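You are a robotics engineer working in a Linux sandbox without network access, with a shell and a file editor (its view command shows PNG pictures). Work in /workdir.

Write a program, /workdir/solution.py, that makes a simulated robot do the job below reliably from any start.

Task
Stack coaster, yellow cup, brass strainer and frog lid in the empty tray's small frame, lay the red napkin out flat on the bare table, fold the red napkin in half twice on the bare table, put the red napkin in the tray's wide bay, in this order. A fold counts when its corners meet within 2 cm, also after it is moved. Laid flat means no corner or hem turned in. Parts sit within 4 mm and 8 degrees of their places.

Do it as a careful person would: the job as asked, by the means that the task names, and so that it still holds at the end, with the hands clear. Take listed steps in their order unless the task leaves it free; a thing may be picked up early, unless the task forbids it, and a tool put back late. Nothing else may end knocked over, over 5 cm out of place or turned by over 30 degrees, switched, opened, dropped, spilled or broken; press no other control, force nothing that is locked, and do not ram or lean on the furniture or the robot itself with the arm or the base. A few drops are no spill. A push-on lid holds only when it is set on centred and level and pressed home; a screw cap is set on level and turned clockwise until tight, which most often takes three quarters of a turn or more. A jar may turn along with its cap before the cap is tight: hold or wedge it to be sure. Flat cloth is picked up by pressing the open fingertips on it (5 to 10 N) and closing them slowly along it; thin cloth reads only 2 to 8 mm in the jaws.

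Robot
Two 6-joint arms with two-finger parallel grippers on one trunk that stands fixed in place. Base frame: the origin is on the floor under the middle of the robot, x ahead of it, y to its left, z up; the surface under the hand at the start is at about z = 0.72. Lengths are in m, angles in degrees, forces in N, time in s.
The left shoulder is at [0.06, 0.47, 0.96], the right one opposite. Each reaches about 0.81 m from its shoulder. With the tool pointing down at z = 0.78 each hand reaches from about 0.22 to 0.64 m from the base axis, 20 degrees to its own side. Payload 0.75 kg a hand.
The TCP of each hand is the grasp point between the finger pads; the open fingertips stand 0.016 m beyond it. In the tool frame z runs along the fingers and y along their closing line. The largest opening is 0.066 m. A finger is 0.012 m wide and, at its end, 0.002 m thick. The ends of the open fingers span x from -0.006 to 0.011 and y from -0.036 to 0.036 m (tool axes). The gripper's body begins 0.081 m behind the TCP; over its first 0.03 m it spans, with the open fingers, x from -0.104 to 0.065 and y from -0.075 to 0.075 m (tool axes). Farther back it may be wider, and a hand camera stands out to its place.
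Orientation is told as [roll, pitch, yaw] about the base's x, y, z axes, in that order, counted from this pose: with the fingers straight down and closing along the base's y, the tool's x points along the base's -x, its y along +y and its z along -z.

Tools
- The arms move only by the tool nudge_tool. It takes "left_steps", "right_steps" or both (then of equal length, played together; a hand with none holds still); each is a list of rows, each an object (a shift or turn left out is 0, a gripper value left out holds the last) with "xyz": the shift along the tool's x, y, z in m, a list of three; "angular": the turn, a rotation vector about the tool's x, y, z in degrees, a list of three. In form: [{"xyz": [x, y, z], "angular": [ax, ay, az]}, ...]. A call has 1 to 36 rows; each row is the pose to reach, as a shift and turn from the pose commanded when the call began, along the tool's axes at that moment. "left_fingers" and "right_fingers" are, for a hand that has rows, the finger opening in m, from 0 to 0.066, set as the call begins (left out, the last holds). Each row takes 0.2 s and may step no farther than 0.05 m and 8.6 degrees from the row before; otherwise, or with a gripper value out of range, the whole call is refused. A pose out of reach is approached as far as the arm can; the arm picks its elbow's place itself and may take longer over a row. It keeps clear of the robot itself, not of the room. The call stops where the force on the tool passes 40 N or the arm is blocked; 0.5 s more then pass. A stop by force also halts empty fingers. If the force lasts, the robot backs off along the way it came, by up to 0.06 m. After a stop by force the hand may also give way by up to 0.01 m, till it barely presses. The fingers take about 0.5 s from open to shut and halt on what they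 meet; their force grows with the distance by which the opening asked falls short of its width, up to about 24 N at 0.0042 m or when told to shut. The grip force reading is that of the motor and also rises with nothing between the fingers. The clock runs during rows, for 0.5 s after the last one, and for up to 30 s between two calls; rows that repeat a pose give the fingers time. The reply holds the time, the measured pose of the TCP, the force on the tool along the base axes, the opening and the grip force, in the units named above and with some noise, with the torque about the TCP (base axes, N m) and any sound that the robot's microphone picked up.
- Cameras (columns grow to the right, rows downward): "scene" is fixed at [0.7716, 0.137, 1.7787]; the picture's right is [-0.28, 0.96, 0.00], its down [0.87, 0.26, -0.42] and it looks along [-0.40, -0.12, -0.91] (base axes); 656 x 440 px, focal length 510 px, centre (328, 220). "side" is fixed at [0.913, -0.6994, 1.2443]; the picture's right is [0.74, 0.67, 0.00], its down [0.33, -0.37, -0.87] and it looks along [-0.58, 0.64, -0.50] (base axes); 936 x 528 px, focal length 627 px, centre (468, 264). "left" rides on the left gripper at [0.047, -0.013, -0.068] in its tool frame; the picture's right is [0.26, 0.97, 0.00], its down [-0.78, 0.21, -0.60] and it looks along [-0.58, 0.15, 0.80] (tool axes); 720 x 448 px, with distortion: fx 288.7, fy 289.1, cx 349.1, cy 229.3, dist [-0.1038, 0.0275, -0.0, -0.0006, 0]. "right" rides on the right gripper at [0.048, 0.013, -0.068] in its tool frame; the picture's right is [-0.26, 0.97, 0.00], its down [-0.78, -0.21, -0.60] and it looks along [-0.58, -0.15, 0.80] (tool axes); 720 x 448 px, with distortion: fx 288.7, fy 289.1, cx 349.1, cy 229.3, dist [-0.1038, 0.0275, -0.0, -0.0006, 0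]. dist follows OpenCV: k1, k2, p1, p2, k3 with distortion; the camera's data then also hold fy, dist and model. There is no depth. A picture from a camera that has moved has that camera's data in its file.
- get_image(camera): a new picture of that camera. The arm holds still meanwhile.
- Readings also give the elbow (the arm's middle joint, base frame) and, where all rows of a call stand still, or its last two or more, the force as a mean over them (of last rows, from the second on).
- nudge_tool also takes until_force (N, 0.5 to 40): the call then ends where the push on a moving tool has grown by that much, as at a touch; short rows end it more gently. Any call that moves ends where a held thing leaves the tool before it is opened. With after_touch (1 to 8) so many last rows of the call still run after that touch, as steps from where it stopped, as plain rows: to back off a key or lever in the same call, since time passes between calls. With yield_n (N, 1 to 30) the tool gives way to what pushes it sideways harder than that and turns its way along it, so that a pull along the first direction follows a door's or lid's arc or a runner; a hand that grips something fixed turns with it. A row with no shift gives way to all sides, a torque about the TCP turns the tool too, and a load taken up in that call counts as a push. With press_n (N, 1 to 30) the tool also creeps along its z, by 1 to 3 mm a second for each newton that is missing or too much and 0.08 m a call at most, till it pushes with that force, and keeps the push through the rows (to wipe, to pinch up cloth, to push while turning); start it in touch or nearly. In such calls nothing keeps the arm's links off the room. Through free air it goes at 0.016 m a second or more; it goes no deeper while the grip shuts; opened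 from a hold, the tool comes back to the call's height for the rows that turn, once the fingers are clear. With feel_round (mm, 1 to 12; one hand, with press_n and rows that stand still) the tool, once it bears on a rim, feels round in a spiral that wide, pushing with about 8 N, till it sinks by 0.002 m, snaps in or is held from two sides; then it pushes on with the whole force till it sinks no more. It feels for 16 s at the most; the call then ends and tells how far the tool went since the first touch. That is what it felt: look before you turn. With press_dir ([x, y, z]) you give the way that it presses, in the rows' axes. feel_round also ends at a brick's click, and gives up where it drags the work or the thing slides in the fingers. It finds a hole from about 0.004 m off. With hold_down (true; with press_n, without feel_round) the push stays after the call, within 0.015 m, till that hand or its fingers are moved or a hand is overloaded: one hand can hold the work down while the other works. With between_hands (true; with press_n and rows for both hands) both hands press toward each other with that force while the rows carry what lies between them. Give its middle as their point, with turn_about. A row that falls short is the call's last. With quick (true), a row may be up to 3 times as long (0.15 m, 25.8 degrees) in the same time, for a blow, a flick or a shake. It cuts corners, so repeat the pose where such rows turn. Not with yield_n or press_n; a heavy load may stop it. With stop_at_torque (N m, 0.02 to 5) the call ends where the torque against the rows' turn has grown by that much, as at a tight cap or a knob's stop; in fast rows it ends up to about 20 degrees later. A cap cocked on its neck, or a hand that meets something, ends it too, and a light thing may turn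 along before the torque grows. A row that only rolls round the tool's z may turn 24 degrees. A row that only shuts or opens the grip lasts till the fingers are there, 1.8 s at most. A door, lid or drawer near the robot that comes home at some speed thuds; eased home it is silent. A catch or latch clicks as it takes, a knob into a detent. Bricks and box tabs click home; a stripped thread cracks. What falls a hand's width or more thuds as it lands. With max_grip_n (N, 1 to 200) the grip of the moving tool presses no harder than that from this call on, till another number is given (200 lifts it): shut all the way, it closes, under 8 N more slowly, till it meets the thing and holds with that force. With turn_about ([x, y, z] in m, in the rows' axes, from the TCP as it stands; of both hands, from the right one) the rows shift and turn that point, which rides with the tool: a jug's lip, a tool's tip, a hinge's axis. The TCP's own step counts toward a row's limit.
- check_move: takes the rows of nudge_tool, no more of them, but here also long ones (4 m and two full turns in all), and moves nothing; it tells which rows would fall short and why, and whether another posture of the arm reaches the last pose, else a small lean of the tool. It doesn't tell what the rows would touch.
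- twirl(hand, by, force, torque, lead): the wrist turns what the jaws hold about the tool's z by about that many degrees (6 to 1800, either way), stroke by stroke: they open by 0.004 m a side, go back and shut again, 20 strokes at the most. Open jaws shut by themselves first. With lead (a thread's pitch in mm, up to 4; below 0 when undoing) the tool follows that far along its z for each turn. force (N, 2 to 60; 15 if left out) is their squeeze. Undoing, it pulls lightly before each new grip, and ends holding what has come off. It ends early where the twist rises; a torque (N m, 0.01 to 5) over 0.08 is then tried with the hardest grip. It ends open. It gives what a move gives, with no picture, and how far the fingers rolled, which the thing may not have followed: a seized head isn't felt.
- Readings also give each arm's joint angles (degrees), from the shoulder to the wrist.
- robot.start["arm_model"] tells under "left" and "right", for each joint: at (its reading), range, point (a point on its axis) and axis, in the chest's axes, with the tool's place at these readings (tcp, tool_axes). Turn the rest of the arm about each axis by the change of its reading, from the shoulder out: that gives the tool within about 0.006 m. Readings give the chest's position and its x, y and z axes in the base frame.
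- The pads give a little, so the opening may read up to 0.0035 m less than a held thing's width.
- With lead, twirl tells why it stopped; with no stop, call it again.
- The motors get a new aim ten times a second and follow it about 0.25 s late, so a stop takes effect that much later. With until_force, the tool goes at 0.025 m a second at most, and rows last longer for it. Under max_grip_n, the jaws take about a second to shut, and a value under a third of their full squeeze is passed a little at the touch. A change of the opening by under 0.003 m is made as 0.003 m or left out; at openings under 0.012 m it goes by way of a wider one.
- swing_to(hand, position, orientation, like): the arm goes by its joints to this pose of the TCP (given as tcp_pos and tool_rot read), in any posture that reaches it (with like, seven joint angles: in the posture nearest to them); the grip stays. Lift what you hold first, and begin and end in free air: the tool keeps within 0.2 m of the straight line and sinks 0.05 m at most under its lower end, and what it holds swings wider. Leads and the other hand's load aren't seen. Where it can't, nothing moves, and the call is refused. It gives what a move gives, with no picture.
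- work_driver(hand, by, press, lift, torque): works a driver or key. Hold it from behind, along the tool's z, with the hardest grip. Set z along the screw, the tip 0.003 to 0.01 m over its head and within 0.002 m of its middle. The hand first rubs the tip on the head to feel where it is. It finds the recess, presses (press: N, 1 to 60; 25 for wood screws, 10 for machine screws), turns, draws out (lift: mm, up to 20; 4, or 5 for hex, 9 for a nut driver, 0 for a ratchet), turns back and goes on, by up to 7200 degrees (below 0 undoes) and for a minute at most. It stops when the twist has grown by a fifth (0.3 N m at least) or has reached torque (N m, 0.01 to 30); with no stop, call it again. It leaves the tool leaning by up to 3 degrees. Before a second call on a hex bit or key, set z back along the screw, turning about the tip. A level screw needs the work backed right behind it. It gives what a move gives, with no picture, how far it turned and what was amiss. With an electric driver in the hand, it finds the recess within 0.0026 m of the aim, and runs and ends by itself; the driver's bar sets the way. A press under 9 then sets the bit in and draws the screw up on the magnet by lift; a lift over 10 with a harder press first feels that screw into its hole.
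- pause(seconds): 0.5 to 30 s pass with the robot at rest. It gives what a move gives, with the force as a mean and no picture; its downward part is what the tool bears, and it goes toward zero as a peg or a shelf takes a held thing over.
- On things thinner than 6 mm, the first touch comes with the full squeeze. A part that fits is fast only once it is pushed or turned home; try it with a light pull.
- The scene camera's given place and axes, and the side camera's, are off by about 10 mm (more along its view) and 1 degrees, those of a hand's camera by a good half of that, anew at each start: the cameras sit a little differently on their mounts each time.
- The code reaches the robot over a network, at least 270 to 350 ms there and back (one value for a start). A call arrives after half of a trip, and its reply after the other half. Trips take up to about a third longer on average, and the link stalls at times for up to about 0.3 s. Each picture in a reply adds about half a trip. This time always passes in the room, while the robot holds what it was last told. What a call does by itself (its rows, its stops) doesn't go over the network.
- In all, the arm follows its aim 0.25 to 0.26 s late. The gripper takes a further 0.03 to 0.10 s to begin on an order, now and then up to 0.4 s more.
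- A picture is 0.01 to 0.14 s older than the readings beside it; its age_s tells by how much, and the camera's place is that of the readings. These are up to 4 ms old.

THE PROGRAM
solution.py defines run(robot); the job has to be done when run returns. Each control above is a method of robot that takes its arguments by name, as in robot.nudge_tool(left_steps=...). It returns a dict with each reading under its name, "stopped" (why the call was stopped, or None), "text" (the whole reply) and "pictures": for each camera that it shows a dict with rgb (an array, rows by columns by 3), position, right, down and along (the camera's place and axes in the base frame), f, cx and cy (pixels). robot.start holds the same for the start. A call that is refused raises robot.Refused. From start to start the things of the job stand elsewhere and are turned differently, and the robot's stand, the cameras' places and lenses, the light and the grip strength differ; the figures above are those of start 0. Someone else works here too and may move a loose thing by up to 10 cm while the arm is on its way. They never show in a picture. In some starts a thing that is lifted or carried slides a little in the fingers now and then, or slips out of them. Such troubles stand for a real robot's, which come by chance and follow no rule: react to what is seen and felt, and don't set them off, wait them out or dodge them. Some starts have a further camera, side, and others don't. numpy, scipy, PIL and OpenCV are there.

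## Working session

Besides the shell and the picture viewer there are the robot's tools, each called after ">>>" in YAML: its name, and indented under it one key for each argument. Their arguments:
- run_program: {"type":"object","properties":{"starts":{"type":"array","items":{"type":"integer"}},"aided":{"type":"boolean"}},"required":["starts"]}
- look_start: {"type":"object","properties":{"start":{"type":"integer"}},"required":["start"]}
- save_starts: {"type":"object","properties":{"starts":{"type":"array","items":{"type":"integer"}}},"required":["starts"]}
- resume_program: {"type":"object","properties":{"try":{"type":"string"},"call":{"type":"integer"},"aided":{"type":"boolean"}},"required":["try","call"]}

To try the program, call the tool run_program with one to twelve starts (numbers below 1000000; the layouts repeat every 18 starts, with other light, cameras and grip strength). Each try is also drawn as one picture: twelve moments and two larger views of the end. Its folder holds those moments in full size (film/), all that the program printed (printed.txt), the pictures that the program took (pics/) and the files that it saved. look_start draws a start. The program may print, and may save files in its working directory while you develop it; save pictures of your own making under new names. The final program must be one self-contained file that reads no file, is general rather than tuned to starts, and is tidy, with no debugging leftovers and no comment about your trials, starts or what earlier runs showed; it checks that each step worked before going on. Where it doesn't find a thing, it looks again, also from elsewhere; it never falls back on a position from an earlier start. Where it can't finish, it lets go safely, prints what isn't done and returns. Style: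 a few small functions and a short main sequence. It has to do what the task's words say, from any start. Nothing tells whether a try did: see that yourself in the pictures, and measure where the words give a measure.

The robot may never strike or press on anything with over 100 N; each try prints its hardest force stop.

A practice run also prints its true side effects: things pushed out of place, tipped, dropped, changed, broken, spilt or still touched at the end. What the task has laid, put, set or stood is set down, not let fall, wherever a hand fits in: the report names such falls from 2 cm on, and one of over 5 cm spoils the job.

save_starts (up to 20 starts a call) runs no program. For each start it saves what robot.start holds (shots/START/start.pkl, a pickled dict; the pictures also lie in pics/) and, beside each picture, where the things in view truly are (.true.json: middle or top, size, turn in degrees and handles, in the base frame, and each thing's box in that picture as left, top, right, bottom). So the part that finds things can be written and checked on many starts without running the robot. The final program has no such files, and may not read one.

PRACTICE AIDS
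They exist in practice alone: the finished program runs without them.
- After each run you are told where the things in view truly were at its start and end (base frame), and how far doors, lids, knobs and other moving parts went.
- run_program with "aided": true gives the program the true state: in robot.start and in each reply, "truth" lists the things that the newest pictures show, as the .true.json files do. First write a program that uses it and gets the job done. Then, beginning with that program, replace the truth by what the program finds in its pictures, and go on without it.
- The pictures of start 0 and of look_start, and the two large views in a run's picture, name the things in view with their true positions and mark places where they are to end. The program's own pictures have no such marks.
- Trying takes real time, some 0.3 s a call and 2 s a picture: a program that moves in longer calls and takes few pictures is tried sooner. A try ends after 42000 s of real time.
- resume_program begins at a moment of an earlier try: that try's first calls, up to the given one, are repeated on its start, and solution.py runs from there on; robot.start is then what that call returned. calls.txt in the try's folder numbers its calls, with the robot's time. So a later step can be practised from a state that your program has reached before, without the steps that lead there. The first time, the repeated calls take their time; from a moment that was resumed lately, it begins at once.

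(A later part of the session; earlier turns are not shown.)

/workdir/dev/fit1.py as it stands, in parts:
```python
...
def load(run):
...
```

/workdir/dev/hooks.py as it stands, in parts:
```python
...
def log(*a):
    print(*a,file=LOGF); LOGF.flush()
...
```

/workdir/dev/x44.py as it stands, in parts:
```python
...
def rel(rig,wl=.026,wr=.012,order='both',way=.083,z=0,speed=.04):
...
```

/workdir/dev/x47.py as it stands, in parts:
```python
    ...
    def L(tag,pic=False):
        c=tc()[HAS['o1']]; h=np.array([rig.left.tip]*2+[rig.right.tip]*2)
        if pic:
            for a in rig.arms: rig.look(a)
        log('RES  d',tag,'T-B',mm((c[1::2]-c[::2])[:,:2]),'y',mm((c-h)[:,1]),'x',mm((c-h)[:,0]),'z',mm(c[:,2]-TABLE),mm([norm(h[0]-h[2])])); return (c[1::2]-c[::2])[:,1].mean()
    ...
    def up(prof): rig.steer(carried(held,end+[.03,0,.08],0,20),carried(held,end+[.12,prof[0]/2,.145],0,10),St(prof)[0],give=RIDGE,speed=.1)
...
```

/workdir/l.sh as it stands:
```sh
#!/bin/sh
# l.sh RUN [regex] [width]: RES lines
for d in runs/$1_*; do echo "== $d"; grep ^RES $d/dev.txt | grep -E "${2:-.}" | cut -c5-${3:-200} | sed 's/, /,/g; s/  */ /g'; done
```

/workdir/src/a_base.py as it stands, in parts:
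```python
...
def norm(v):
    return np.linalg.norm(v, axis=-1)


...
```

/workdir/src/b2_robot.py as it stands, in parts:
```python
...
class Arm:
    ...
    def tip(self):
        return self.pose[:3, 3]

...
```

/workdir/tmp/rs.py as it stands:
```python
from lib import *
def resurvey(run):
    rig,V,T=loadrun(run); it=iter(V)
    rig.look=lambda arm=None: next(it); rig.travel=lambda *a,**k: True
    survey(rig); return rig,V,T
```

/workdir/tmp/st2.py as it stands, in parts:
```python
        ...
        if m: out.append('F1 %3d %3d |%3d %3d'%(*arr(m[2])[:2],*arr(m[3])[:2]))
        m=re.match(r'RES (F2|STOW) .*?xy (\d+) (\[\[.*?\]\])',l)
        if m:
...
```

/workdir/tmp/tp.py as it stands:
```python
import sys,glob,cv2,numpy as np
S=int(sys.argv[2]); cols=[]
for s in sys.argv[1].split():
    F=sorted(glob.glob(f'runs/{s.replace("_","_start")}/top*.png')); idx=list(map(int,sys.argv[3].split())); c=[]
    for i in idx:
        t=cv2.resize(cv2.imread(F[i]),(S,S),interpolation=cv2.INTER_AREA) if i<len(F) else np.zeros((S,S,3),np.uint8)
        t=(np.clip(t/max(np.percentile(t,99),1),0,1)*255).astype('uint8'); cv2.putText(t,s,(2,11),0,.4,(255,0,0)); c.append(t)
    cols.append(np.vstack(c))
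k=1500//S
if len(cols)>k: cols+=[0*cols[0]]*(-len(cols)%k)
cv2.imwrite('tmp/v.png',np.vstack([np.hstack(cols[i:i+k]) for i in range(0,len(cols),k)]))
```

```bash
cd /workdir; cat tmp/s3.py; cat > tmp/tr2.py <<'EOF'
import pickle,sys,glob
r=sys.argv[1]
a,b=r.split('_'); d=glob.glob(f'runs/{a}_start{b}')[0]
start,P=pickle.load(open(d+'/log.pkl','rb'))
for it in P:
    n,cam,rd,pd,tr=it
    if n>int(sys.argv[3]): break
    for t in tr or []:
        if any(k in t.get('name','') for k in sys.argv[2].split(',')):
            print(n,cam,{k:v for k,v in t.items() if k not in('box','size')})
EOF
python3 tmp/tr2.py 235_356 coaster,small 150 | awk '$1>=50' | cut -c1-200 | grep "^55 \|^78 \|^10[0-9] \|^12[0-9] \|^14[0-9] " | head -40
```

```text
from rs import *
run='runs/'+sys.argv[1].replace('_','_start')
rig,V,T=resurvey(run); N={v.n:v for v in V}
part=eval(sys.argv[2]); ims=[]
for a in map(int,sys.argv[3:]):
    views=[N[a],N[a+2]]
    TRAY.put(TRAY.pose, TRAY.LYING / 4); part.put(seat(part))
    TRAY.fit([view.without(part) for view in views])
    shape, sway = BORE if part is STRAINER else part, .12 if part is CUP else .005
    shape.put(seat(part), np.array([.003, .003, .001, sway, sway, .03]))
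    print(a,shape.fit(views, (8, 5, 4, 3)),shape.error*1000)
    ims+=[draw(v,[shape,TRAY]) for v in views]
cv2.imwrite('tmp/v.png',np.hstack(ims[:2]))
55 left {'name': 'wooden coaster', 'centre': [0.387, 0.326, 0.737], 'yaw': -90.0, 'tilt': 3, 'foot_top_z': [0.726, 0.747]}
78 left {'name': 'wooden coaster', 'centre': [0.407, 0.326, 0.737], 'yaw': -91.0, 'tilt': 4, 'foot_top_z': [0.726, 0.748]}
103 left {'name': 'wooden coaster', 'centre': [0.411, 0.325, 0.737], 'yaw': -90.0, 'tilt': 4, 'foot_top_z': [0.726, 0.749]}
105 left {'name': 'wooden coaster', 'centre': [0.411, 0.325, 0.737], 'yaw': -90.0, 'tilt': 4, 'foot_top_z': [0.726, 0.749]}
107 left {'name': 'wooden coaster', 'centre': [0.411, 0.325, 0.737], 'yaw': -90.0, 'tilt': 4, 'foot_top_z': [0.726, 0.749]}
109 left {'name': 'wooden coaster', 'centre': [0.411, 0.325, 0.737], 'yaw': -90.0, 'tilt': 4, 'foot_top_z': [0.726, 0.749]}
127 left {'name': 'wooden coaster', 'centre': [0.411, 0.325, 0.737], 'yaw': -90.0, 'tilt': 4, 'foot_top_z': [0.726, 0.749]}
129 left {'name': 'wooden coaster', 'centre': [0.411, 0.325, 0.737], 'yaw': -90.0, 'tilt': 4, 'foot_top_z': [0.726, 0.749]}
146 scene {'name': 'wooden coaster', 'centre': [0.41, 0.324, 0.737], 'yaw': -90.0, 'tilt': 4, 'foot_top_z': [0.726, 0.749]}
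148 left {'name': 'wooden coaster', 'centre': [0.41, 0.324, 0.737], 'yaw': -90.0, 'tilt': 4, 'foot_top_z': [0.726, 0.749]}
```

```bash
cd /workdir/tmp; cd ..; time python3 tmp/s3.py 235_356 COASTER 55 103
```

```text
55 0.6041666666666667 [-1.433  0.282  0.9   -0.013 -0.466  8.644]
103 0.5208333333333334 [-1.315 -0.12   0.95   0.167 -0.638 -2.123]
real	0m9.065s
user	0m8.853s
sys	0m0.269s
```

View /workdir/tmp/v.png

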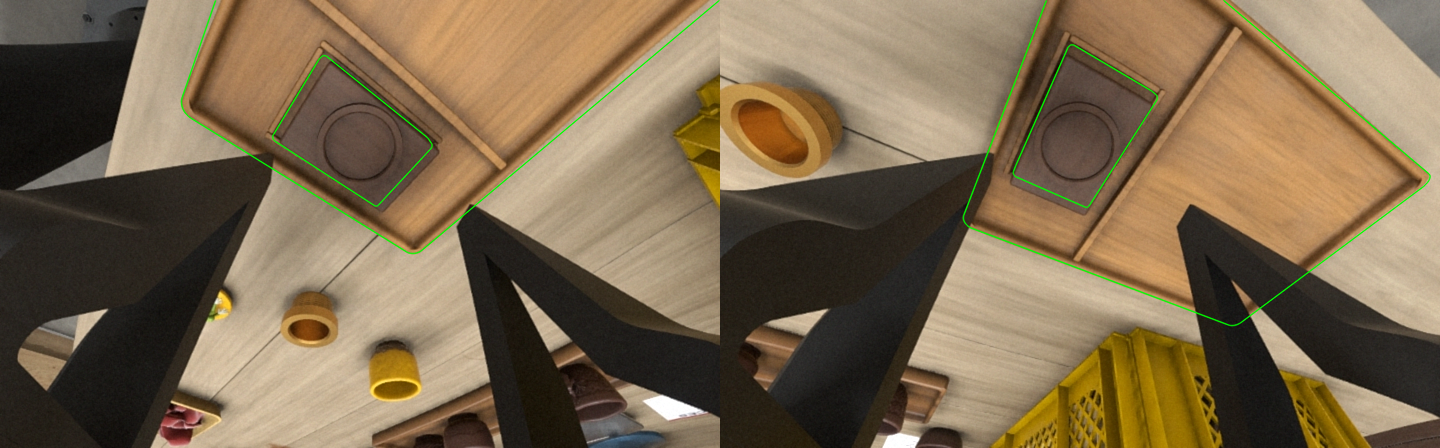

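```bash
cd /workdir; ./l.sh 235 'F1|end|far|off|F2|down' 170 | awk '/start351|start353|start354|start350/{p=1} /start352|start355/{p=0} p' | head -70; python3 tmp/tp.py '235_351 235_353 235_354' 330 '0 1 2 3'
```

```text
== runs/235_start350
 down [0.33 0.029] [[13,11],[4,10]] [255] ['hd-90 t39>23','hd-268 t20>59'] [0.0012,0.0016]
F1 True T-B left [14,11,4] right [5,11,1]
end 1 [433,-110] 85 [[275,10,1],[287,-3,5],[11,-8,9],[-1,-4,8]]
 far [498,37] c [[-10,17,2],[-3,4,7],[-217,61,105],[-225,54,110]] tips [[-196,152,74],[-192,69,72]] ['hd-38 t39>-39','hd0 t44>76'] [0.002,0.0018]
 far [489,50] c [[-9,13,2],[0,2,7],[-121,11,110],[-127,1,116]] tips [[-95,101,93],[-106,19,71]] ['hd6 t32>-36','hd-0 t28>69'] [0.002,0.0018]
 far [488,50] c [[-8,12,2],[1,1,7],[-57,19,67],[-56,10,74]] tips [[-25,112,41],[-53,28,26]] ['hd42 t32>-36','hd0 t17>53'] [0.002,0.0018]
 far [488,50] c [[-7,11,2],[2,0,7],[-52,19,56],[-51,15,64]] tips [[-16,109,18],[-49,29,14]] ['hd48 t33>-31','hd-0 t14>53'] [0.002,0.0018]
 off [483,47] [[-6,-4,2],[6,5,7],[-13,-38,56],[-2,-44,50]] tip [-23,-46,13]
 off [483,48] [[-6,-5,0],[6,5,2],[-5,11,1],[3,13,1]] tip [-23,32,12]
F2 True 3D 19 xy 19 [[-5,-11,0],[6,-1,2],[-4,5,1],[3,7,1]]
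end -1 [481,26] -87 [[13,6,0],[4,-5,2],[-2,4,1],[-4,-2,1]]
 off [470,432] [[1,-9,7],[-1,9,7],[0,6,7],[-5,6,8]] tip [-53,7,74]
== runs/235_start351
 down [ 0.317 -0.077] [[5,7],[-1,17]] [236] ['hd-93 t33>-20','hd-269 t14>60'] [0.0018,0.0018]
F1 True T-B left [5,7,9] right [0,18,12]
end 1 [420,-209] 86 [[279,-4,4],[286,-9,13],[17,-9,16],[-1,-10,4]]
 far [442,46] c [[-14,9,4],[-7,4,12],[-221,8,100],[-234,11,94]] tips [[-202,111,63],[-207,31,72]] ['hd-37 t38>-38','hd0 t44>76'] [0.0015,0.0018]
 far [440,40] c [[-8,6,4],[-2,2,13],[-95,0,102],[-109,3,101]] tips [[-84,106,83],[-90,23,70]] ['hd6 t33>-35','hd0 t28>68'] [0.0018,0.0018]
 far [443,39] c [[-7,9,4],[-1,4,13],[-49,7,59],[-63,9,61]] tips [[-36,114,35],[-51,29,26]] ['hd42 t32>-35','hd-0 t17>54'] [0.0018,0.0018]
 far [443,39] c [[-9,8,4],[-3,3,16],[-46,5,47],[-61,7,50]] tips [[-30,110,16],[-49,27,14]] ['hd45 t33>-19','hd0 t16>49'] [0.0018,0.0018]
 off [438,33] [[-3,-3,4],[3,3,15],[3,-21,34],[12,-40,36]] tip [-21,-44,13]
 off [440,34] [[-4,-4,1],[4,4,1],[10,-3,1],[14,-9,14]] tip [-22,32,13]
F2 True 3D 21 xy 17 [[-9,-1,1],[-2,7,1],[4,0,1],[8,-6,14]]
end -1 [449,-70] -98 [[-5,10,1],[-13,5,2],[-6,-4,1],[-2,-7,14]]
 off [446,334] [[-1,-5,7],[1,5,9],[12,-12,7],[13,-20,18]] tip [-33,6,74]
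== runs/235_start353
 down [0.33 0.12] [[12,17],[3,20]] [249] ['hd-91 t39>23','hd-270 t41>31'] [0.0014,0.0012]
F1 True T-B left [11,13,14] right [4,17,9]
end 1 [412,-5] 81 [[273,-2,1],[287,-11,15],[17,-9,10],[-1,-8,1]]
 far [490,118] c [[-14,13,1],[2,1,7],[-223,23,95],[-240,29,94]] tips [[-215,131,75],[-210,54,73]] ['hd-34 t32>-33','hd0 t45>77'] [0.0022,0.0019]
 far [489,119] c [[-15,12,1],[1,0,8],[-103,-3,97],[-117,3,103]] tips [[-86,103,93],[-94,27,74]] ['hd5 t33>-36','hd0 t29>69'] [0.0022,0.0019]
 far [490,119] c [[-14,13,1],[3,0,8],[-58,-4,53],[-72,1,61]] tips [[-24,104,38],[-53,24,26]] ['hd35 t35>-21','hd-0 t28>58'] [0.0022,0.0019]
 far [490,119] c [[-14,13,1],[4,0,8],[-54,-6,44],[-70,-2,49]] tips [[-16,91,17],[-48,25,20]] ['hd43 t32>-19','hd-2 t33>74'] [0.0022,0.0019]
 off [484,114] [[-7,-8,1],[7,9,7],[15,-34,41],[13,-50,50]] tip [-18,-42,20]
 off [484,114] [[-8,-9,0],[8,9,2],[25,-5,1],[26,-3,3]] tip [-25,29,26]
F2 True 3D 33 xy 33 [[-20,-7,0],[-5,11,2],[12,-3,1],[13,-1,3]]
end -1 [503,108] -104 [[9,25,0],[-12,15,2],[-3,-5,1],[-5,-5,3]]
end -1 [512,108] -103 [[13,23,0],[-6,8,1],[-3,-5,1],[-19,27,6]]
end -1 [509,113] -102 [[18,17,0],[-1,-1,1],[-4,-5,1],[-21,29,5]]
 off [445,456] [[2,-17,7],[-2,17,7],[13,73,7],[-28,80,14]] tip [-24,77,74]
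== runs/235_start354
 down [0.372 0.087] [[11,-10],[-11,-20]] [235] ['hd-91 t18>-55','hd-268 t27>60'] [0.0016,0.0018]
F1 True T-B left [11,-11,2] right [-16,-15,-10]
end 1 [440,-34] 78 [[285,-2,1],[276,-15,3],[3,-11,10],[21,-23,20]]
 far [511,79] c [[16,5,1],[5,-7,3],[-207,25,94],[-200,0,83]] tips [[-193,112,75],[-189,35,69]] ['hd-35 t34>-35','hd-1 t44>77'] [0.0029,0.0022]
 far [514,88] c [[7,8,1],[-4,-4,3],[-116,21,104],[-109,-5,94]] tips [[-93,109,94],[-103,28,75]] ['hd6 t32>-35','hd0 t28>67'] [0.0027,0.0022]
 far [514,88] c [[7,8,1],[-4,-4,3],[-61,30,53],[-47,8,48]] tips [[-25,111,38],[-52,33,22]] ['hd38 t36>-25','hd2 t24>47'] [0.0029,0.0022]
 far [514,88] c [[7,5,1],[-4,-7,3],[-63,28,38],[-51,1,36]] tips [[-17,95,18],[-52,27,10]] ['hd43 t35>-23','hd-2 t27>69'] [0.0027,0.0022]
 off [514,89] [[-6,6,1],[6,-6,3],[-27,-54,42],[4,-38,31]] tip [-27,-53,11]
 off [508,138] [[-8,3,1],[8,-4,3],[-7,-8,4],[23,-18,1]] tip [-21,-25,16]
F2 True 3D 38 xy 38 [[-12,10,1],[4,3,3],[-11,-2,4],[19,-12,1]]
end -1 [526,114] -88 [[-28,25,1],[-20,9,3],[-16,24,4],[-5,-6,1]]
 off [549,533] [[-4,5,7],[4,-5,9],[-10,-17,9],[19,-35,7]] tip [-27,-2,72]
```

View /workdir/tmp/v.png

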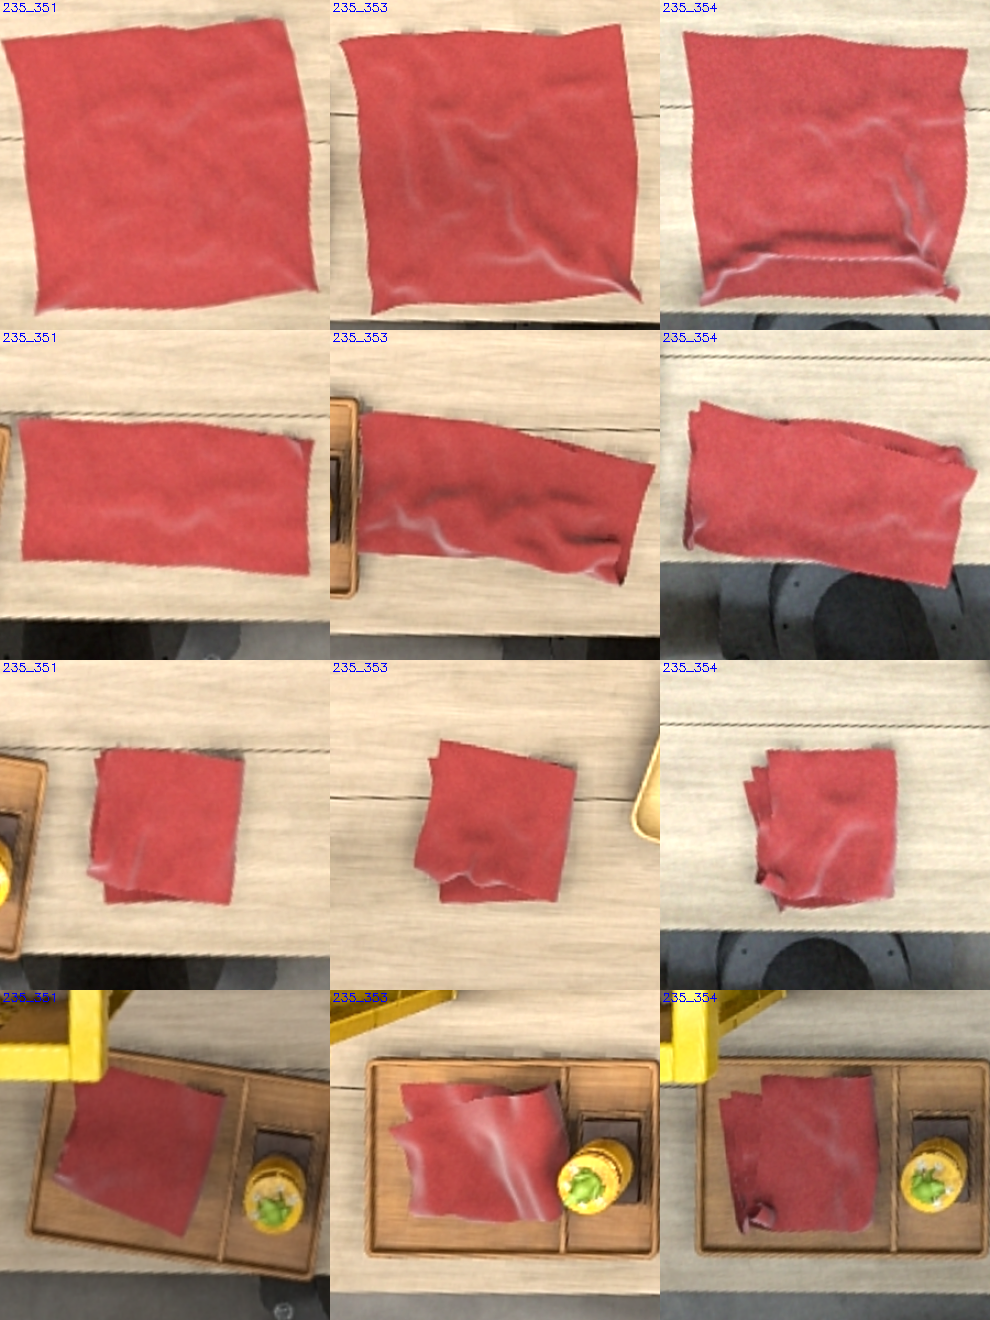

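```bash
cd /workdir; grep -n "'far'\|'off'\|'end'\|'down'\|'F2'\|'pinched'\|'taken'\|'crease'" -A7 dev/log3.py | cut -c1-220 | head -90; cat dev/x44* | head -60
```

```text
44:    if n=='down': HAS['end']=a[0]; c=tc()[HAS['o1']]; log('RES  down',a[0][:2].round(3),mm((c[1::2]-c[::2])[:,:2]),mm([norm(rig.left.tip-rig.right.tip)]),[show(x.pose) for x in rig.arms],[x.width for x in rig.arms])
45-def h_f1(r,rig):
46-    c=tc(); o=HAS['o1']; log('RES F1',r,'T-B left',mm(c[o[1]]-c[o[0]]),'right',mm(c[o[3]]-c[o[2]])); shot()
47-def h_pl(r,rig,goals,*_):
48-    c=tc(); ax=HAS['ax']; o=HAS['o1']; log('RES  tilts',*HAS['tl'].values())
49-    log('RES pinch',[round(a.width*1000,1) for a in rig.arms],'hand',mm([(a.tip-g[:3,3])@ax for a,g in goals.items()]),'moved',mm((c-HAS['c0'])[o]@ax),'now',mm([(c[i]-x.tip)@ax for i,x in zip(o,HAS['own'])]))
50-wrapfn('pinch_line',h_pl)
51-_DBG=DBG
--
60:    if n=='end': end=a[0]; c=HAS['c0']=O4(tc()); log('RES end',end.side,mm(end.corner[:2]),round(end.yaw),EU(end,c-end.corner))
61-    if n=='stroked': c=tc(); log('RES  stroked',a[0].side,mm(a[0].tip-at_height(a[1],0)),mm(c[nearest(c,a[1])]-at_height(a[1],0)),mm(c[:,2]-TABLE),a[0].width); pics(rig,a[0])
62-    if n=='pressed': log('RES  pressed',a[0].side[0],mm((a[0].tip-a[1][:3,3])@a[1][:3,:3]),mtilt(a[0]))
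63-    if n=='release': c=tc(); log('RES  release',show(a[0].pose),mm([a[0].tip[2]-TABLE]),inhand(a[0],c[nearest(c,a[0].tip)]),*sides(c))
64-    if n=='hang':
65-        c=tc()[HAS['o1']]; h=np.array([rig.left.tip]*2+[rig.right.tip]*2)
66-        log('RES  hang T-B',mm((c[1::2]-c[::2])[:,:2]),'y',mm((c-h)[:,1]),'x',mm((c-h)[:,0]),'z',mm(c[:,2]-TABLE),mm([norm(h[0]-h[2])]))
67-    if n=='closing': HAS.setdefault('cl',[]).append((mm(a[0].tip-TRAY.place),mtilt(a[0]))); pics(rig,a[0])
--
69:    if n=='crease': log('RES  crease',EU(a[0],a[1]-a[0].corner)[:2])
70:    if n=='pinched': end,A=a; c=O4(tc()); log('RES  pinched',A.width,show(A.pose),EU(end,A.tip-end.corner),'moved',EU(end,(c-HAS['c0'])[held_idx(end)]),[(EU(end,np.array(t)/1000+TRAY.place-end.corner)[1],m) for t,m in
71-    if n=='sight': end,s=a; c=O4(tc(False)); log('RES  sight',s is not None and (EU(end,s-end.corner)[:2],[EU(end,p-s) for p in c if norm(p-s)<.05]))
72-    if n=='slide': end,B=a; c=O4(tc()); log('RES  slide',show(B.pose),jj(B),EU(end,lowtip(B)-end.corner),EU(end,c[held_idx(end)]-end.corner)); pics(rig,B)
73:    if n=='far':
74-        far=a[0]; c=O4(tc()); o=far.corner; log('RES  far',mm(o[:2]),'c',EU(far,c-o),'tips',[EU(far,x.tip-o) for x in rig.arms],[show(x.pose) for x in rig.arms],[x.width for x in rig.arms])
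75:    if n=='off': c=O4(tc()); o=at_height(c[:2].mean(0),0); log('RES  off',mm(o[:2]),mm(c-o),'tip',mm(a[0].tip-o))
76-    if n=='carry':
77-        c=O4(tc()); L=rig.left; log('RES  carry',a[0],L.width,show(L.pose),mm(L.tip-TRAY.place),[inhand(L,p) for p in c])
78-        if P.get('pics',1): SPY[0].get_image(camera='scene')
79:    if n=='taken':
80-        end,r=a; B=rig.arms[::end.side][1]; c=O4(tc()); SPY[0].get_image(camera=rig.arms[::end.side][0].side); log('RES  taken',r,[x.width for x in rig.arms],[inhand(B,p) for p in c[2 if end.side>0 else 0:]],r and mm(
81-    if n=='hem': c=tc(False); log('RES  hem',a[0] and [(nearest(c,t[0]),int(1000*norm(t[0]-c[nearest(c,t[0])]))) for t in a[0].values()],mm((c-lay_site(rig.room))[:,:2]))
82-def h_room(r,rig): log('RES room',fin(tc()),mm(tc(False).mean(0)-TRAY.place))
83-wrapfn('make_room',h_room)
84-def h_drag(r,rig,p,by): log('RES  tow',mm(p[:2]),mm(by[:2]),mm(tc()[:,:2]))
85-wrapfn('tow',h_drag)
86-def fin(c): c=O4(c); return f"3D {wide(c)} xy {wide(c*[1,1,0])} {mm(c-at_height(c.mean(0),0))}"
def slk(rig):
    goal=now(rig.arms); u=unit(rig.left.tip-rig.right.tip)
    for k in range(20):
        d=norm(rig.left.tip-rig.right.tip)
        goal[rig.left]=shifted(goal[rig.left],goal[rig.right][:3,3]+u*(d-.005)-goal[rig.left][:3,3])
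        rig.move(goal); e=norm(rig.left.tip-rig.right.tip); log('RES slk',round(e*1000,1),round((e-d)*1000,1),mm(rig.right.tip-goal[rig.right][:3,3]))
        if e<d-.003: break
def rel(rig,wl=.026,wr=.012,order='both',way=.083,z=0,speed=.04):
    G=(.002,15,20,15); Y=toward(90)
    if z: rig.steer({rig.right:shifted(rig.right.pose,UP*z)},give=G,speed=.04,free=False)
    for arms in {'both':[rig.arms],'rl':[[rig.right],[rig.left]],'lr':[[rig.left],[rig.right]]}[order]:
        for a in arms[::-1]: rig.stay([a],grip=wl if a is rig.left else wr)
        DBG('off',rig.right); rig.look(rig.right)
        for sh in (.3,.7):
            rig.steer({a:shifted(a.pose,Y*way*sh) for a in arms},give=G,speed=speed); DBG('off',rig.right); rig.look(rig.right)
    rig.steer(lifted(now(rig.arms),.07),give=FREE); DBG('off',rig.right); rig.look(rig.right)
def run(robot):
    P.update(popq() if robot.start['t']>1 else variant(robot)); log('RES P',P)
    R,rig,tag,X=begin(robot,P.get('force')); HAS.update(rig=rig,o1=X.get('o1'))
    try:
        if 'x' in P: eval(P['x']); dump(R); return
        if tag is None:
            survey(rig)
            for p in PARTS: stack(rig,p)
            park(rig); rig.look(); log('RES final',[trel(p)[:2] for p in PARTS]); sv('stacked'); tag='stacked'
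        if tag in('stacked','laid'): lay_out(rig); fold_once(rig); tag='t1'
        if tag=='t1':
            if not overview(rig).fills(.283,.143,.035): raise Trouble('F1')
            fold_again(rig)
            if not overview(rig).fills(.145,.14,.04): raise Trouble('F2')
        try: stow(rig)
        finally: look_over(rig); h_stow(0,rig)
    except Trouble as e: log('RES Trouble',e); tc()
    except Exception: log('RES Error',traceback.format_exc()[-600:])
    dump(R)
```

```bash
cd /workdir; cat > tmp/st20.py <<'EOF'
import glob,re,ast,numpy as np
rows=[]
for d in sorted(glob.glob('runs/2[23]*_start*')):
    n=int(d[5:8])
    if n not in(224,225,226,227,230,235): continue
    try: L=[l for l in open(d+'/dev.txt') if l.startswith('RES')]
    except: continue
    def g(p): return [l for l in L if re.match(r'RES +'+p,l)]
    e1,e2,far,off=g('end 1'),g('end -1'),g('far'),g('off')
    if not(e1 and e2 and len(far)>=4 and len(off)>=2): continue
    def arrs(l): 
        out=[];dep=0
        for i,ch in enumerate(l):
            if ch=='[':
                if dep==0: s=i
                dep+=1
            if ch==']':
                dep-=1
                if dep==0: out.append(ast.literal_eval(l[s:i+1]))
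        return out
    y1=int(re.search(r'\] (-?\d+) \[',e1[-1]).group(1)); y2=int(re.search(r'\] (-?\d+) \[',e2[0]).group(1))
    a=arrs(e1[-1]); c0=np.array(a[0]); c=np.array(a[1]); t=np.radians(y1); ax=np.array([[np.cos(t),np.sin(t)],[-np.sin(t),np.cos(t)]])
    opp=c0+c[:2,:2].mean(0)@ax
    f=[arrs(l) for l in far]
    lo=np.array(f[3][0])+np.array(f[3][1])[:2,:2].mean(0)@[[0,1],[-1,0]]
    o=np.array(arrs(off[1])[1]); tb=o[2:,:2].mean(0)
    tips=np.array(f[3][2]); low=np.array(f[3][1])[:2,:2].mean(0)
    tk=arrs(g('taken')[0]); 
    towed=any('tow' in l for l in L[L.index(off[1]):])
    rows.append((d[5:],y1-90,y2+90,*(lo-opp).round(),*tb,*(tips[1,:2]-low),*(tips[0,:2]-tips[1,:2]),tips[1,2],towed))
print('run yaw1 yaw2 dx dy TBx TBy tip(a,c) L-R(a,c) z')
for r in sorted(rows,key=lambda r:r[2]): print(r[0].replace('start',''),*[f'{x:5.0f}' for x in r[1:]])
A=np.array([r[1:] for r in rows],float)
ok=(np.abs(A[:,4])<30)&(np.abs(A[:,5])<25)
A=A[ok]
np.set_printoptions(precision=2,suppress=True,linewidth=200)
print(np.corrcoef(A.T)[[1,4,5]]); print(A.std(0))
EOF
python3 tmp/st20.py
```

```text
run yaw1 yaw2 dx dy TBx TBy tip(a,c) L-R(a,c) z
235_353    -9   -14    21  -157    26    -4   -43    18    32    66    20     0
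226_290    -8   -12    24  -139    -1    -7   -44    18    28    85    17     1
224_282    -1    -9    27  -175    -9    -4   -52    24    32    98    14     0
235_351    -4    -8    -9   -39    12    -6   -43    22    19    83    14     1
227_318    -5    -7    15  -152     0    -8   -51    20    23    80    12     0
235_359    -7    -7    23  -145     0    -6   -48    22    32    92    17     0
224_284    -2    -5   -22  -176     4   -32   -42    16    24    89    14     0
224_285    -2    -5    19  -173    -2     2   -42    18    33    94    13     0
225_292    -6    -5     0  -126    -3     6   -24    27    29    89    14     1
227_320    -1    -5    35  -185     3     6   -40    24    29   100    14     0
230_332    -4    -5    20  -114     8     6   -41    14    30    86    16     1
224_286     1    -4     9   -77    -4     3   -46    24    27    88    13     1
225_248    -2    -4    32  -190     4    -8   -47    20    31    92    12     0
227_315    -6    -4    -9   -36   -24   -72   -50    22     3    84    12     1
227_321    -4    -4    30  -171    -6    12   -49    22    32    94    12     0
224_281    -4    -3    18  -137    -2     8   -44    22    24    98    14     0
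224_287    -1    -3    24  -116    10    -3   -46    20    25    91    14     0
226_292    -5    -3    31  -129     2     4   -44    23    32    93    14     1
226_303     0    -3    34  -156    -8     0   -32    30    25    76    11     0
230_331    -2    -3    18  -108    27     9   -34     1    34    84    18     1
235_358     2    -3    11   -85     9    -8   -44    26    29    76    16     1
225_287    -1    -2    36  -137    -2    -2   -54    21    33    97    15     0
225_289     6    -2    20  -132     8   -10   -48    19    32    94    11     0
230_328    -3    -2    30  -132    12    -2   -46    18    35    84    19     0
230_335     3    -2    21  -142     7   -10   -56    22    31    79    13     0
224_283    -4    -1    18  -163     5     2   -46    18    21    92    14     0
230_324    -3    -1    30   -98     8     8   -43    24    32    90    15     1
235_372    -1    -1    42  -180   -32     4   -46    30    35    97    13     0
226_304     0     0    18   -96   -14    14   -41    32    31    87    14     1
227_307    -5     0    13  -120    10     2   -44    14    32    89    12     1
230_334    -4     0    -6   -32    10    -6   -58     8     4    68    14     1
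225_280    -2     1     8   -50   -26    -0   -51    20    23    98    12     1
225_296    -3     1    24  -116    10     9   -52    12    33    95    12     1
227_316    -3     2    -6   -39   -21   -82   -42    23    18    89    14     1
230_326    -3     2    32  -115    16    -0   -52    14    36    73    12     1
235_352    -2     2    -3   -29    -6    -2   -51    15     4    93    18     1
235_354   -12     2     8  -149     8   -13   -54    28    35    68    10     0
235_350    -5     3    28  -123    -1    12   -46    24    33    80    14     1
224_288    -4     4    23  -114    -6    10   -52    24    30    97    14     1
226_289    -3     4    27  -118     2     5   -51    18    33    98    13     1
230_349    -3     4    36  -115     8     4   -54    20    35    91    12     1
225_293     2     5     5  -151    -0   -12   -61    16    33    94    14     0
227_309    -2     5    24  -149   -16   -54   -52    20    27    80    13     0
227_311    -2     5    33  -149    -2    14   -48    18    33    98    13     0
235_360    -4     5    38  -114    -6     0   -51    25    36    84    14     1
225_294     2     6    32  -103    10     6   -50    11    30    92    13     0
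227_323     2     6    31  -125     1     6   -46    16    31    98    17     0
235_357     2     6    33  -157    -6    11   -51    28    35    89    12     0
226_299    -3     7    24  -131     2    16   -88    20    21    94    45     1
226_306    -2     7    34  -117    -2    17   -52    22    33    93    12     1
227_312    -2     7    32   -85    12     1   -57    10    33    94    14     1
225_279    -5     8   -20   -19    16   -11   -50     6     9    87    12     1
226_296     2     8    10  -121    -2   -10   -26     4    29    98    12     1
226_302     5     8    59  -185    -6    12   -44    15    31    90    15     0
224_276     2     9     9   -80    -2   -26   -46    24    20    78    12     1
224_278    -3     9    22  -128    -6    12   -44    12    33   100    13     1
225_290    -4     9    52  -127    46   -14   -54   -24    30    85    11     0
225_291    -2    11    41  -163    10   -22   -47    15    32    89    12     0
225_261    -4    12   -25   -20     4   -54   -24     5    -3    90    13     1
227_319     0    15    37  -174     0    10   -51    20    35    93    12     0
230_327     1    24    17  -154    17   -60   -44    22    32    78    14     1
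[[ 0.34  1.    0.22  0.09 -0.13  0.22 -0.29 -0.27  0.08  0.3  -0.03  0.12]
 [-0.19 -0.13 -0.12  0.11  1.   -0.29  0.01 -0.47  0.02 -0.44  0.1   0.01]
 [ 0.08  0.22  0.37 -0.09 -0.29  1.   -0.05  0.16  0.22  0.36  0.22  0.22]]
[ 3.3   5.91 13.94 39.56  9.22  8.59  8.99  6.25  7.04  8.37  4.76  0.5 ]
```

```bash
cd /workdir; sed -n 80p dev/log3.py | cut -c200-500; cat > tmp/st21.py <<'EOF'
import glob,re,ast,numpy as np
def arrs(l): 
    out=[];dep=0
    for i,ch in enumerate(l):
        if ch=='[':
            if dep==0: s=i
            dep+=1
        if ch==']':
            dep-=1
            if dep==0: out.append(ast.literal_eval(l[s:i+1]))
    return out
def runs(ns):
  for d in sorted(glob.glob('runs/2[2-9]*_start*')):
    n=int(d[5:8])
    if n not in ns: continue
    try: L=[l for l in open(d+'/dev.txt') if l.startswith('RES')]
    except: continue
    yield d[5:].replace('start',''),L,(lambda p,L=L:[l for l in L if re.match(r'RES +'+p,l)])
if __name__=='__main__':
  print('run TBx TBy | tipc = rel(far) + low | bite(a,c) | far.x history | up-tip c | span')
  rows=[]
  for name,L,g in runs((224,225,226,227,230,235)):
    e1,far,off=g('end 1'),g('far'),g('off')
    if not(e1 and len(far)>=4 and len(off)>=2): continue
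    tk=[l for l in L[:L.index(far[0])] if ' taken' in l][-1]; tk=arrs(tk)
    f=[arrs(l) for l in far]; o=np.array(arrs(off[1])[1]); tb=o[2:,:2].mean(0)
    if abs(tb[1])>25: continue
    tips=np.array(f[3][2]); c=np.array(f[3][1]); low=c[:2,:2].mean(0); up=c[2:,:2].mean(0)
    t0=arrs(off[0])[2]
    rows.append((tb[0],f"{name} {tb[0]:4.0f} {tb[1]:4.0f} | {-t0[0]:3.0f} {tips[1,1]-low[1]:3.0f} = {tips[1,1]:3d} - {low[1]:3.0f} {c[:2,1]} | {tk[2][:2]} | {up[1]-tips[1,1]:4.0f} {c[2:,1]-tips[1,1]} | {tips[0,1]-tips[1,1]}"))
  for r in sorted(rows): print(r[1])
EOF
python3 tmp/st21.py
```

```text
lse 0:]],r and mm([*end.bite[:2],end.span,end.ear]))
run TBx TBy | tipc = rel(far) + low | bite(a,c) | far.x history | up-tip c | span
235_372  -32    4 |  32  30 =  27 -  -3 [-8  2] | [41, 21] |   16 [ 43 -12] | 97
225_280  -26   -0 |   1  20 =  20 -   0 [-4  5] | [42, 21] |    4 [ 23 -14] | 98
226_304  -14   14 |  18  32 =  25 -  -7 [-14   0] | [41, 25] |  -12 [ -8 -16] | 87
224_282   -9   -4 |  22  24 =  19 -  -5 [-2 -8] | [43, 22] |   -6 [-5 -7] | 98
226_303   -8    0 | -55  30 =  31 -   1 [1 1] | [42, 23] |  -16 [-29  -3] | 76
235_352   -6   -2 |  13  15 =  25 -  10 [14  6] | [42, 22] |  -16 [-17 -14] | 93
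235_357   -6   11 |  27  28 =  29 -   1 [2 0] | [41, 25] |  -13 [-10 -16] | 89
235_360   -6    0 |  23  25 =  28 -   3 [5 1] | [42, 24] |   -8 [ -4 -12] | 84
224_278   -6   12 |   8  12 =  23 -  10 [16  5] | [47, 22] |    1 [ 5 -3] | 100
224_288   -6   10 |  16  24 =  26 -   2 [ 7 -3] | [41, 25] |  -10 [ -6 -13] | 97
227_321   -6   12 |   8  22 =  24 -   2 [4 0] | [42, 24] |   -8 [ -4 -11] | 94
226_302   -6   12 |  20  15 =  22 -   7 [11  3] | [40, 22] |    3 [10 -4] | 90
224_286   -4    3 |  -4  24 =  27 -   4 [5 2] | [40, 23] |  -14 [-17 -11] | 88
225_292   -3    6 |   2  27 =  27 -   0 [ 1 -1] | [40, 24] |  -27 [-26 -28] | 89
226_306   -2   17 |   8  22 =  23 -   0 [ 4 -3] | [42, 24] |  -12 [ -9 -14] | 93
224_281   -2    8 |   7  22 =  25 -   3 [6 0] | [36, 24] |  -17 [-15 -19] | 98
224_285   -2    2 |   4  18 =  26 -   8 [9 6] | [40, 22] |  -13 [-10 -16] | 94
225_287   -2   -2 |  20  21 =  21 -   0 [ 3 -3] | [43, 23] |  -12 [ -8 -16] | 97
227_311   -2   14 |  16  18 =  22 -   4 [6 1] | [42, 25] |   -7 [ -4 -10] | 98
226_296   -2  -10 | -21   4 =  23 -  20 [27 12] | [39, 21] |   -8 [ -7 -10] | 98
226_290   -1   -7 | -15  18 =  25 -   7 [14  0] | [40, 25] |  -10 [-14  -7] | 85
235_350   -1   12 |  23  24 =  29 -   6 [11  0] | [43, 24] |  -12 [-10 -14] | 80
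225_293   -0  -12 |   8  16 =  24 -   8 [8 7] | [45, 25] |  -16 [-13 -20] | 94
227_318    0   -8 | -11  20 =  26 -   6 [9 4] | [43, 20] |  -18 [-19 -16] | 80
235_359    0   -6 |  21  22 =  24 -   2 [ 6 -1] | [41, 22] |  -13 [-10 -16] | 92
227_319    0   10 |  10  20 =  24 -   4 [8 0] | [42, 24] |   -4 [ 0 -8] | 93
227_323    1    6 |  13  16 =  19 -   3 [6 0] | [42, 23] |  -12 [ -9 -14] | 98
226_299    2   16 |   6  20 =  24 -   4 [2 5] | [41, 24] |  -21 [-20 -22] | 94
226_289    2    5 |  14  18 =  23 -   5 [9 1] | [42, 25] |   -9 [ -5 -13] | 98
226_292    2    4 |  19  23 =  24 -   1 [ 5 -3] | [41, 24] |  -10 [ -5 -15] | 93
227_320    3    6 |  25  24 =  24 -   0 [ 3 -3] | [41, 25] |  -10 [ -7 -14] | 100
225_248    4   -8 |  21  20 =  23 -   3 [ 8 -2] | [40, 23] |  -15 [-12 -18] | 92
224_283    5    2 |   1  18 =  23 -   5 [9 1] | [31, 22] |  -18 [-18 -19] | 92
230_335    7  -10 |  21  22 =  23 -   0 [ 3 -2] | [45, 25] |  -20 [-17 -23] | 79
230_332    8    6 |  12  14 =  20 -   6 [9 2] | [41, 22] |  -15 [-14 -16] | 86
230_349    8    4 |  22  20 =  22 -   2 [ 4 -1] | [43, 25] |  -10 [ -4 -17] | 91
235_354    8  -13 |  27  28 =  27 -  -1 [ 5 -7] | [41, 24] |  -12 [  1 -26] | 68
225_289    8  -10 |   8  19 =  23 -   4 [8 0] | [45, 25] |  -16 [-14 -18] | 94
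230_324    8    8 |  23  24 =  22 -  -2 [ 1 -5] | [41, 24] |  -22 [-18 -26] | 90
235_358    9   -8 |  25  26 =  27 -   1 [ 3 -1] | [44, 25] |  -26 [-39 -13] | 76
225_294   10    6 |  -3  11 =  20 -   9 [18  0] | [42, 22] |   -8 [ -2 -15] | 92
225_296   10    9 |   7  12 =  20 -   8 [10  5] | [41, 23] |  -14 [-11 -17] | 95
227_307   10    2 |   2  14 =  22 -   8 [12  5] | [40, 22] |  -10 [ -9 -12] | 89
230_334   10   -6 |   8   8 =  19 -  10 [19  2] | [41, 23] |  -12 [ -6 -18] | 68
224_287   10   -3 |  15  20 =  20 -   0 [ 3 -2] | [31, 21] |  -24 [-22 -26] | 91
225_291   10  -22 |  -4  15 =  21 -   6 [11  1] | [41, 22] |   -0 [ 6 -7] | 89
227_312   12    1 |   7  10 =  21 -  10 [24 -3] | [43, 23] |  -12 [ -4 -20] | 94
235_351   12   -6 |  21  22 =  27 -   6 [8 3] | [39, 22] |  -21 [-22 -20] | 83
230_328   12   -2 |  19  18 =  21 -   2 [5 0] | [40, 25] |  -12 [-10 -15] | 84
230_326   16   -0 |  13  14 =  21 -   7 [9 5] | [40, 23] |  -14 [-16 -11] | 73
225_279   16  -11 |  -1   6 =  21 -  15 [18 12] | [42, 21] |  -17 [-16 -18] | 87
235_353   26   -4 |  18  18 =  25 -   6 [13  0] | [39, 22] |  -29 [-31 -27] | 66
230_331   27    9 |   1   1 =  17 -  16 [24  8] | [41, 23] |  -18 [-13 -23] | 84
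225_290   46  -14 | -25 -24 =  26 -  50 [98  1] | [42, 23] |  -14 [ -5 -23] | 85
```

```bash
cd /workdir; cat > tmp/st22.py <<'EOF'
from st21 import *
rows=[]
for name,L,g in runs((225,226,227,230,235)):
    e1,far,off=g('end 1'),g('far'),g('off')
    if not(e1 and len(far)>=4 and len(off)>=2): continue
    B=L[:L.index(far[0])]
    tk=arrs([l for l in B if ' taken' in l][-1]); pi=arrs([l for l in B if ' pinched' in l][-1]); cr=arrs([l for l in B if ' crease' in l][-1])[0]
    f=[arrs(l) for l in far]; o=np.array(arrs(off[1])[1]); tb=o[2:,:2].mean(0)
    if abs(tb[1])>25: continue
    sp=[int(np.linalg.norm(np.subtract(*x[2]))) for x in f]; spc=[x[2][0][1]-x[2][1][1] for x in f]
    A=L[L.index(off[1]):]; p2=[l.split()[2] for l in A if ' pinched' in l]; c2=[arrs(l)[0] for l in A if ' crease' in l]
    st=[l for l in A if 'STOW' in l]; f2=[l for l in A if 'F2' in l]
    xy=lambda l:(re.search(r'xy (\d+)',l[0]).group(1) if l else '-')
    rows.append((spc[-1],f"{name} TB {tb[0]:3.0f} {tb[1]:3.0f} x{f[3][0][0]} crease {cr} pinch {pi[0][:2]} w{tk[0][0]} span {tk[2][2]} {spc} Lc {f[3][2][0][1]} | {c2[:1]} {p2} {xy(f2)} {xy(st)}"))
for r in sorted(rows): print(r[1])
EOF
cd tmp; sed -i "s#glob.glob('runs/2#glob.glob('/workdir/runs/2#; s#n=int(d\[5:8\])#d=d[9:]; n=int(d[5:8])#; s#open(d+'/dev.txt')#open('/workdir/'+d+'/dev.txt')#" st21.py; python3 st22.py
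```

```text
235_353 TB  26  -4 x490 crease [0, 113] pinch [20, 100] w0.0022 span 95 [77, 76, 80, 66] Lc 91 | [[-7, 125]] ['0.0019', '0.0017', '0.0017'] 33 101
230_334 TB  10  -6 x448 crease [-37, 114] pinch [13, 102] w0.002 span 95 [70, 68, 72, 68] Lc 87 | [[1, 136]] ['0.0016'] 24 30
235_354 TB   8 -13 x514 crease [5, 112] pinch [24, 99] w0.0027 span 95 [77, 81, 78, 68] Lc 95 | [[-16, 151]] ['0.002'] 38 46
230_326 TB  16  -0 x532 crease [-20, 118] pinch [-7, 107] w0.002 span 95 [75, 75, 75, 73] Lc 94 | [[-8, 145]] ['0.002'] 18 25
226_303 TB  -8   0 x481 crease [-20, 104] pinch [-3, 88] w0.0022 span 95 [62, 74, 75, 76] Lc 107 | [[11, 126]] ['0.0018'] 33 172
235_358 TB   9  -8 x423 crease [-20, 114] pinch [3, 99] w0.0023 span 95 [77, 71, 81, 76] Lc 103 | [[0, 135]] ['0.0', '0.0017', '0.0017'] 27 303
230_335 TB   7 -10 x465 crease [-23, 126] pinch [-1, 114] w0.002 span 98 [84, 81, 84, 79] Lc 102 | [[4, 133]] ['0.0024'] 18 20
227_318 TB   0  -8 x518 crease [-22, 115] pinch [0, 103] w0.0022 span 95 [72, 77, 79, 80] Lc 106 | [[-18, 132]] ['0.0022'] 20 20
235_350 TB  -1  12 x488 crease [-17, 123] pinch [0, 106] w0.002 span 95 [83, 82, 84, 80] Lc 109 | [[-2, 128]] ['0.0025'] 19 17
235_351 TB  12  -6 x443 crease [-23, 122] pinch [14, 110] w0.0015 span 99 [80, 83, 85, 83] Lc 110 | [[-11, 142]] ['0.002'] 17 26
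230_328 TB  12  -2 x484 crease [-11, 126] pinch [4, 113] w0.002 span 101 [89, 87, 91, 84] Lc 105 | [[-3, 147]] ['0.0023', '0.0023'] 18 14
230_331 TB  27   9 x484 crease [-18, 126] pinch [3, 113] w0.0018 span 103 [88, 85, 89, 84] Lc 101 | [[3, 142]] ['0.002'] 45 33
235_360 TB  -6   0 x502 crease [-18, 114] pinch [-2, 101] w0.002 span 95 [83, 81, 85, 84] Lc 112 | [[-13, 137]] ['0.0019', '0.0017', '0.0019'] 11 98
225_290 TB  46 -14 x553 crease [-18, 127] pinch [3, 120] w0.0023 span 95 [81, 84, 85, 85] Lc 111 | [[10, 158]] ['0.0023'] 107 131
226_290 TB  -1  -7 x533 crease [-10, 122] pinch [7, 110] w0.0026 span 95 [78, 83, 85, 85] Lc 110 | [[-1, 137]] ['0.0', '0.002'] 16 15
230_332 TB   8   6 x483 crease [-9, 124] pinch [9, 112] w0.0018 span 103 [93, 89, 92, 86] Lc 106 | [[-1, 145]] ['0.0024'] 18 9
225_279 TB  16 -11 x428 crease [-32, 120] pinch [10, 108] w0.0018 span 95 [77, 80, 86, 87] Lc 108 | [[0, 135]] ['0.0025'] 23 41
226_304 TB -14  14 x431 crease [-18, 122] pinch [-4, 109] w0.0018 span 95 [81, 86, 88, 87] Lc 112 | [[-8, 122]] ['0.0021', '0.0018', '0.0021'] 33 149
225_291 TB  10 -22 x493 crease [-19, 124] pinch [-2, 103] w0.002 span 95 [81, 76, 77, 89] Lc 110 | [[-25, 146]] ['0.0017', '0.002'] 25 30
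225_292 TB  -3   6 x452 crease [1, 116] pinch [20, 105] w0.0019 span 100 [87, 83, 88, 89] Lc 116 | [[0, 125]] ['0.0026'] 53 74
227_307 TB  10   2 x477 crease [-19, 121] pinch [4, 108] w0.002 span 95 [80, 90, 91, 89] Lc 111 | [[-3, 145]] ['0.002'] 17 25
235_357 TB  -6  11 x482 crease [-14, 132] pinch [0, 117] w0.0021 span 101 [90, 90, 91, 89] Lc 118 | [[-6, 136]] ['0.0018', '0.0018'] 20 151
226_302 TB  -6  12 x489 crease [-26, 124] pinch [-11, 109] w0.0015 span 95 [81, 85, 88, 90] Lc 112 | [[-8, 121]] ['0.003'] 21 25
230_324 TB   8   8 x489 crease [-23, 127] pinch [-6, 112] w0.0018 span 98 [84, 90, 92, 90] Lc 112 | [[-6, 145]] ['0.0027'] 19 13
230_349 TB   8   4 x491 crease [-21, 122] pinch [-3, 110] w0.002 span 100 [88, 91, 93, 91] Lc 113 | [[-7, 135]] ['0.0032'] 15 16
225_248 TB   4  -8 x459 crease [-25, 123] pinch [-1, 110] w0.0021 span 98 [86, 86, 89, 92] Lc 115 | [[3, 132]] ['0.0023'] 15 18
225_294 TB  10   6 x480 crease [-25, 120] pinch [-10, 108] w0.002 span 95 [77, 84, 92, 92] Lc 112 | [[-18, 115]] ['0.002', '0.0076', '0.002'] 25 129
235_359 TB   0  -6 x489 crease [-6, 120] pinch [10, 106] w0.0022 span 104 [96, 93, 96, 92] Lc 116 | [[3, 134]] ['0.0022'] 13 21
226_292 TB   2   4 x492 crease [-15, 123] pinch [1, 110] w0.0022 span 100 [92, 96, 96, 93] Lc 117 | [[-8, 138]] ['0.0026'] 10 17
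226_306 TB  -2  17 x487 crease [-24, 126] pinch [-6, 112] w0.0018 span 98 [84, 92, 93, 93] Lc 116 | [[-18, 130]] ['0.0021'] 23 23
227_319 TB   0  10 x490 crease [-24, 125] pinch [-4, 111] w0.0019 span 99 [91, 91, 94, 93] Lc 117 | [[-9, 137]] ['0.0024'] 13 10
235_352 TB  -6  -2 x448 crease [-37, 132] pinch [12, 121] w0.0017 span 109 [90, 91, 94, 93] Lc 118 | [[-4, 136]] ['0.0027'] 12 21
225_289 TB   8 -10 x447 crease [-15, 121] pinch [2, 106] w0.0018 span 98 [84, 91, 95, 94] Lc 117 | [[3, 137]] ['0.0018', '0.0025'] 17 16
225_293 TB  -0 -12 x454 crease [-14, 133] pinch [6, 118] w0.0021 span 100 [89, 93, 97, 94] Lc 118 | [[-6, 134]] ['0.0018', '0.0026', '0.0018'] 14 92
227_312 TB  12   1 x485 crease [-23, 130] pinch [-6, 116] w0.0019 span 96 [86, 93, 95, 94] Lc 115 | [[-7, 135]] ['0.0029'] 34 24
227_321 TB  -6  12 x492 crease [-19, 123] pinch [-1, 109] w0.0019 span 102 [91, 90, 93, 94] Lc 118 | [[-11, 136]] ['0.0024'] 20 13
225_296 TB  10   9 x486 crease [-19, 123] pinch [-2, 112] w0.0022 span 99 [88, 90, 95, 95] Lc 115 | [[-3, 140]] ['0.0022'] 19 194
226_299 TB   2  16 x486 crease [-18, 123] pinch [1, 106] w0.0022 span 99 [86, 95, 98, 94, 97, 98, 96] Lc 118 | [[-8, 129]] ['0.0019', '0.0019', '0.0019', '0.0019'] 35 97
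225_287 TB  -2  -2 x488 crease [-24, 128] pinch [-6, 115] w0.0018 span 100 [92, 96, 97, 97] Lc 118 | [[-3, 135]] ['0.0021'] 16 20
235_372 TB -32   4 x526 crease [-31, 141] pinch [-17, 137] w0.0021 span 107 [97, 99, 97, 97] Lc 124 | [[2, 155]] ['0.0021', '0.0024', '0.0038'] 70 289
225_280 TB -26  -0 x440 crease [-17, 130] pinch [8, 115] w0.0017 span 105 [87, 84, 97, 98] Lc 118 | [[-6, 135]] ['0.0061', '0.0023', '0.002'] 53 236
226_289 TB   2   5 x488 crease [-16, 125] pinch [1, 112] w0.002 span 100 [89, 97, 101, 98] Lc 121 | [[-10, 129]] ['0.0025'] 13 9
226_296 TB  -2 -10 x473 crease [-18, 124] pinch [-3, 112] w0.0018 span 107 [92, 93, 97, 98] Lc 121 | [[-6, 121]] ['0.0022'] 72 135
227_311 TB  -2  14 x486 crease [-24, 122] pinch [-9, 109] w0.0017 span 101 [90, 98, 99, 98] Lc 120 | [[-11, 128]] ['0.0023'] 20 16
227_323 TB   1   6 x480 crease [-27, 125] pinch [-12, 114] w0.0018 span 102 [95, 98, 99, 98] Lc 117 | [[-8, 133]] ['0.0025'] 16 16
227_320 TB   3   6 x461 crease [-32, 132] pinch [-12, 119] w0.0018 span 104 [90, 98, 100, 100] Lc 124 | [[-7, 134]] ['0.0024'] 13 10
```

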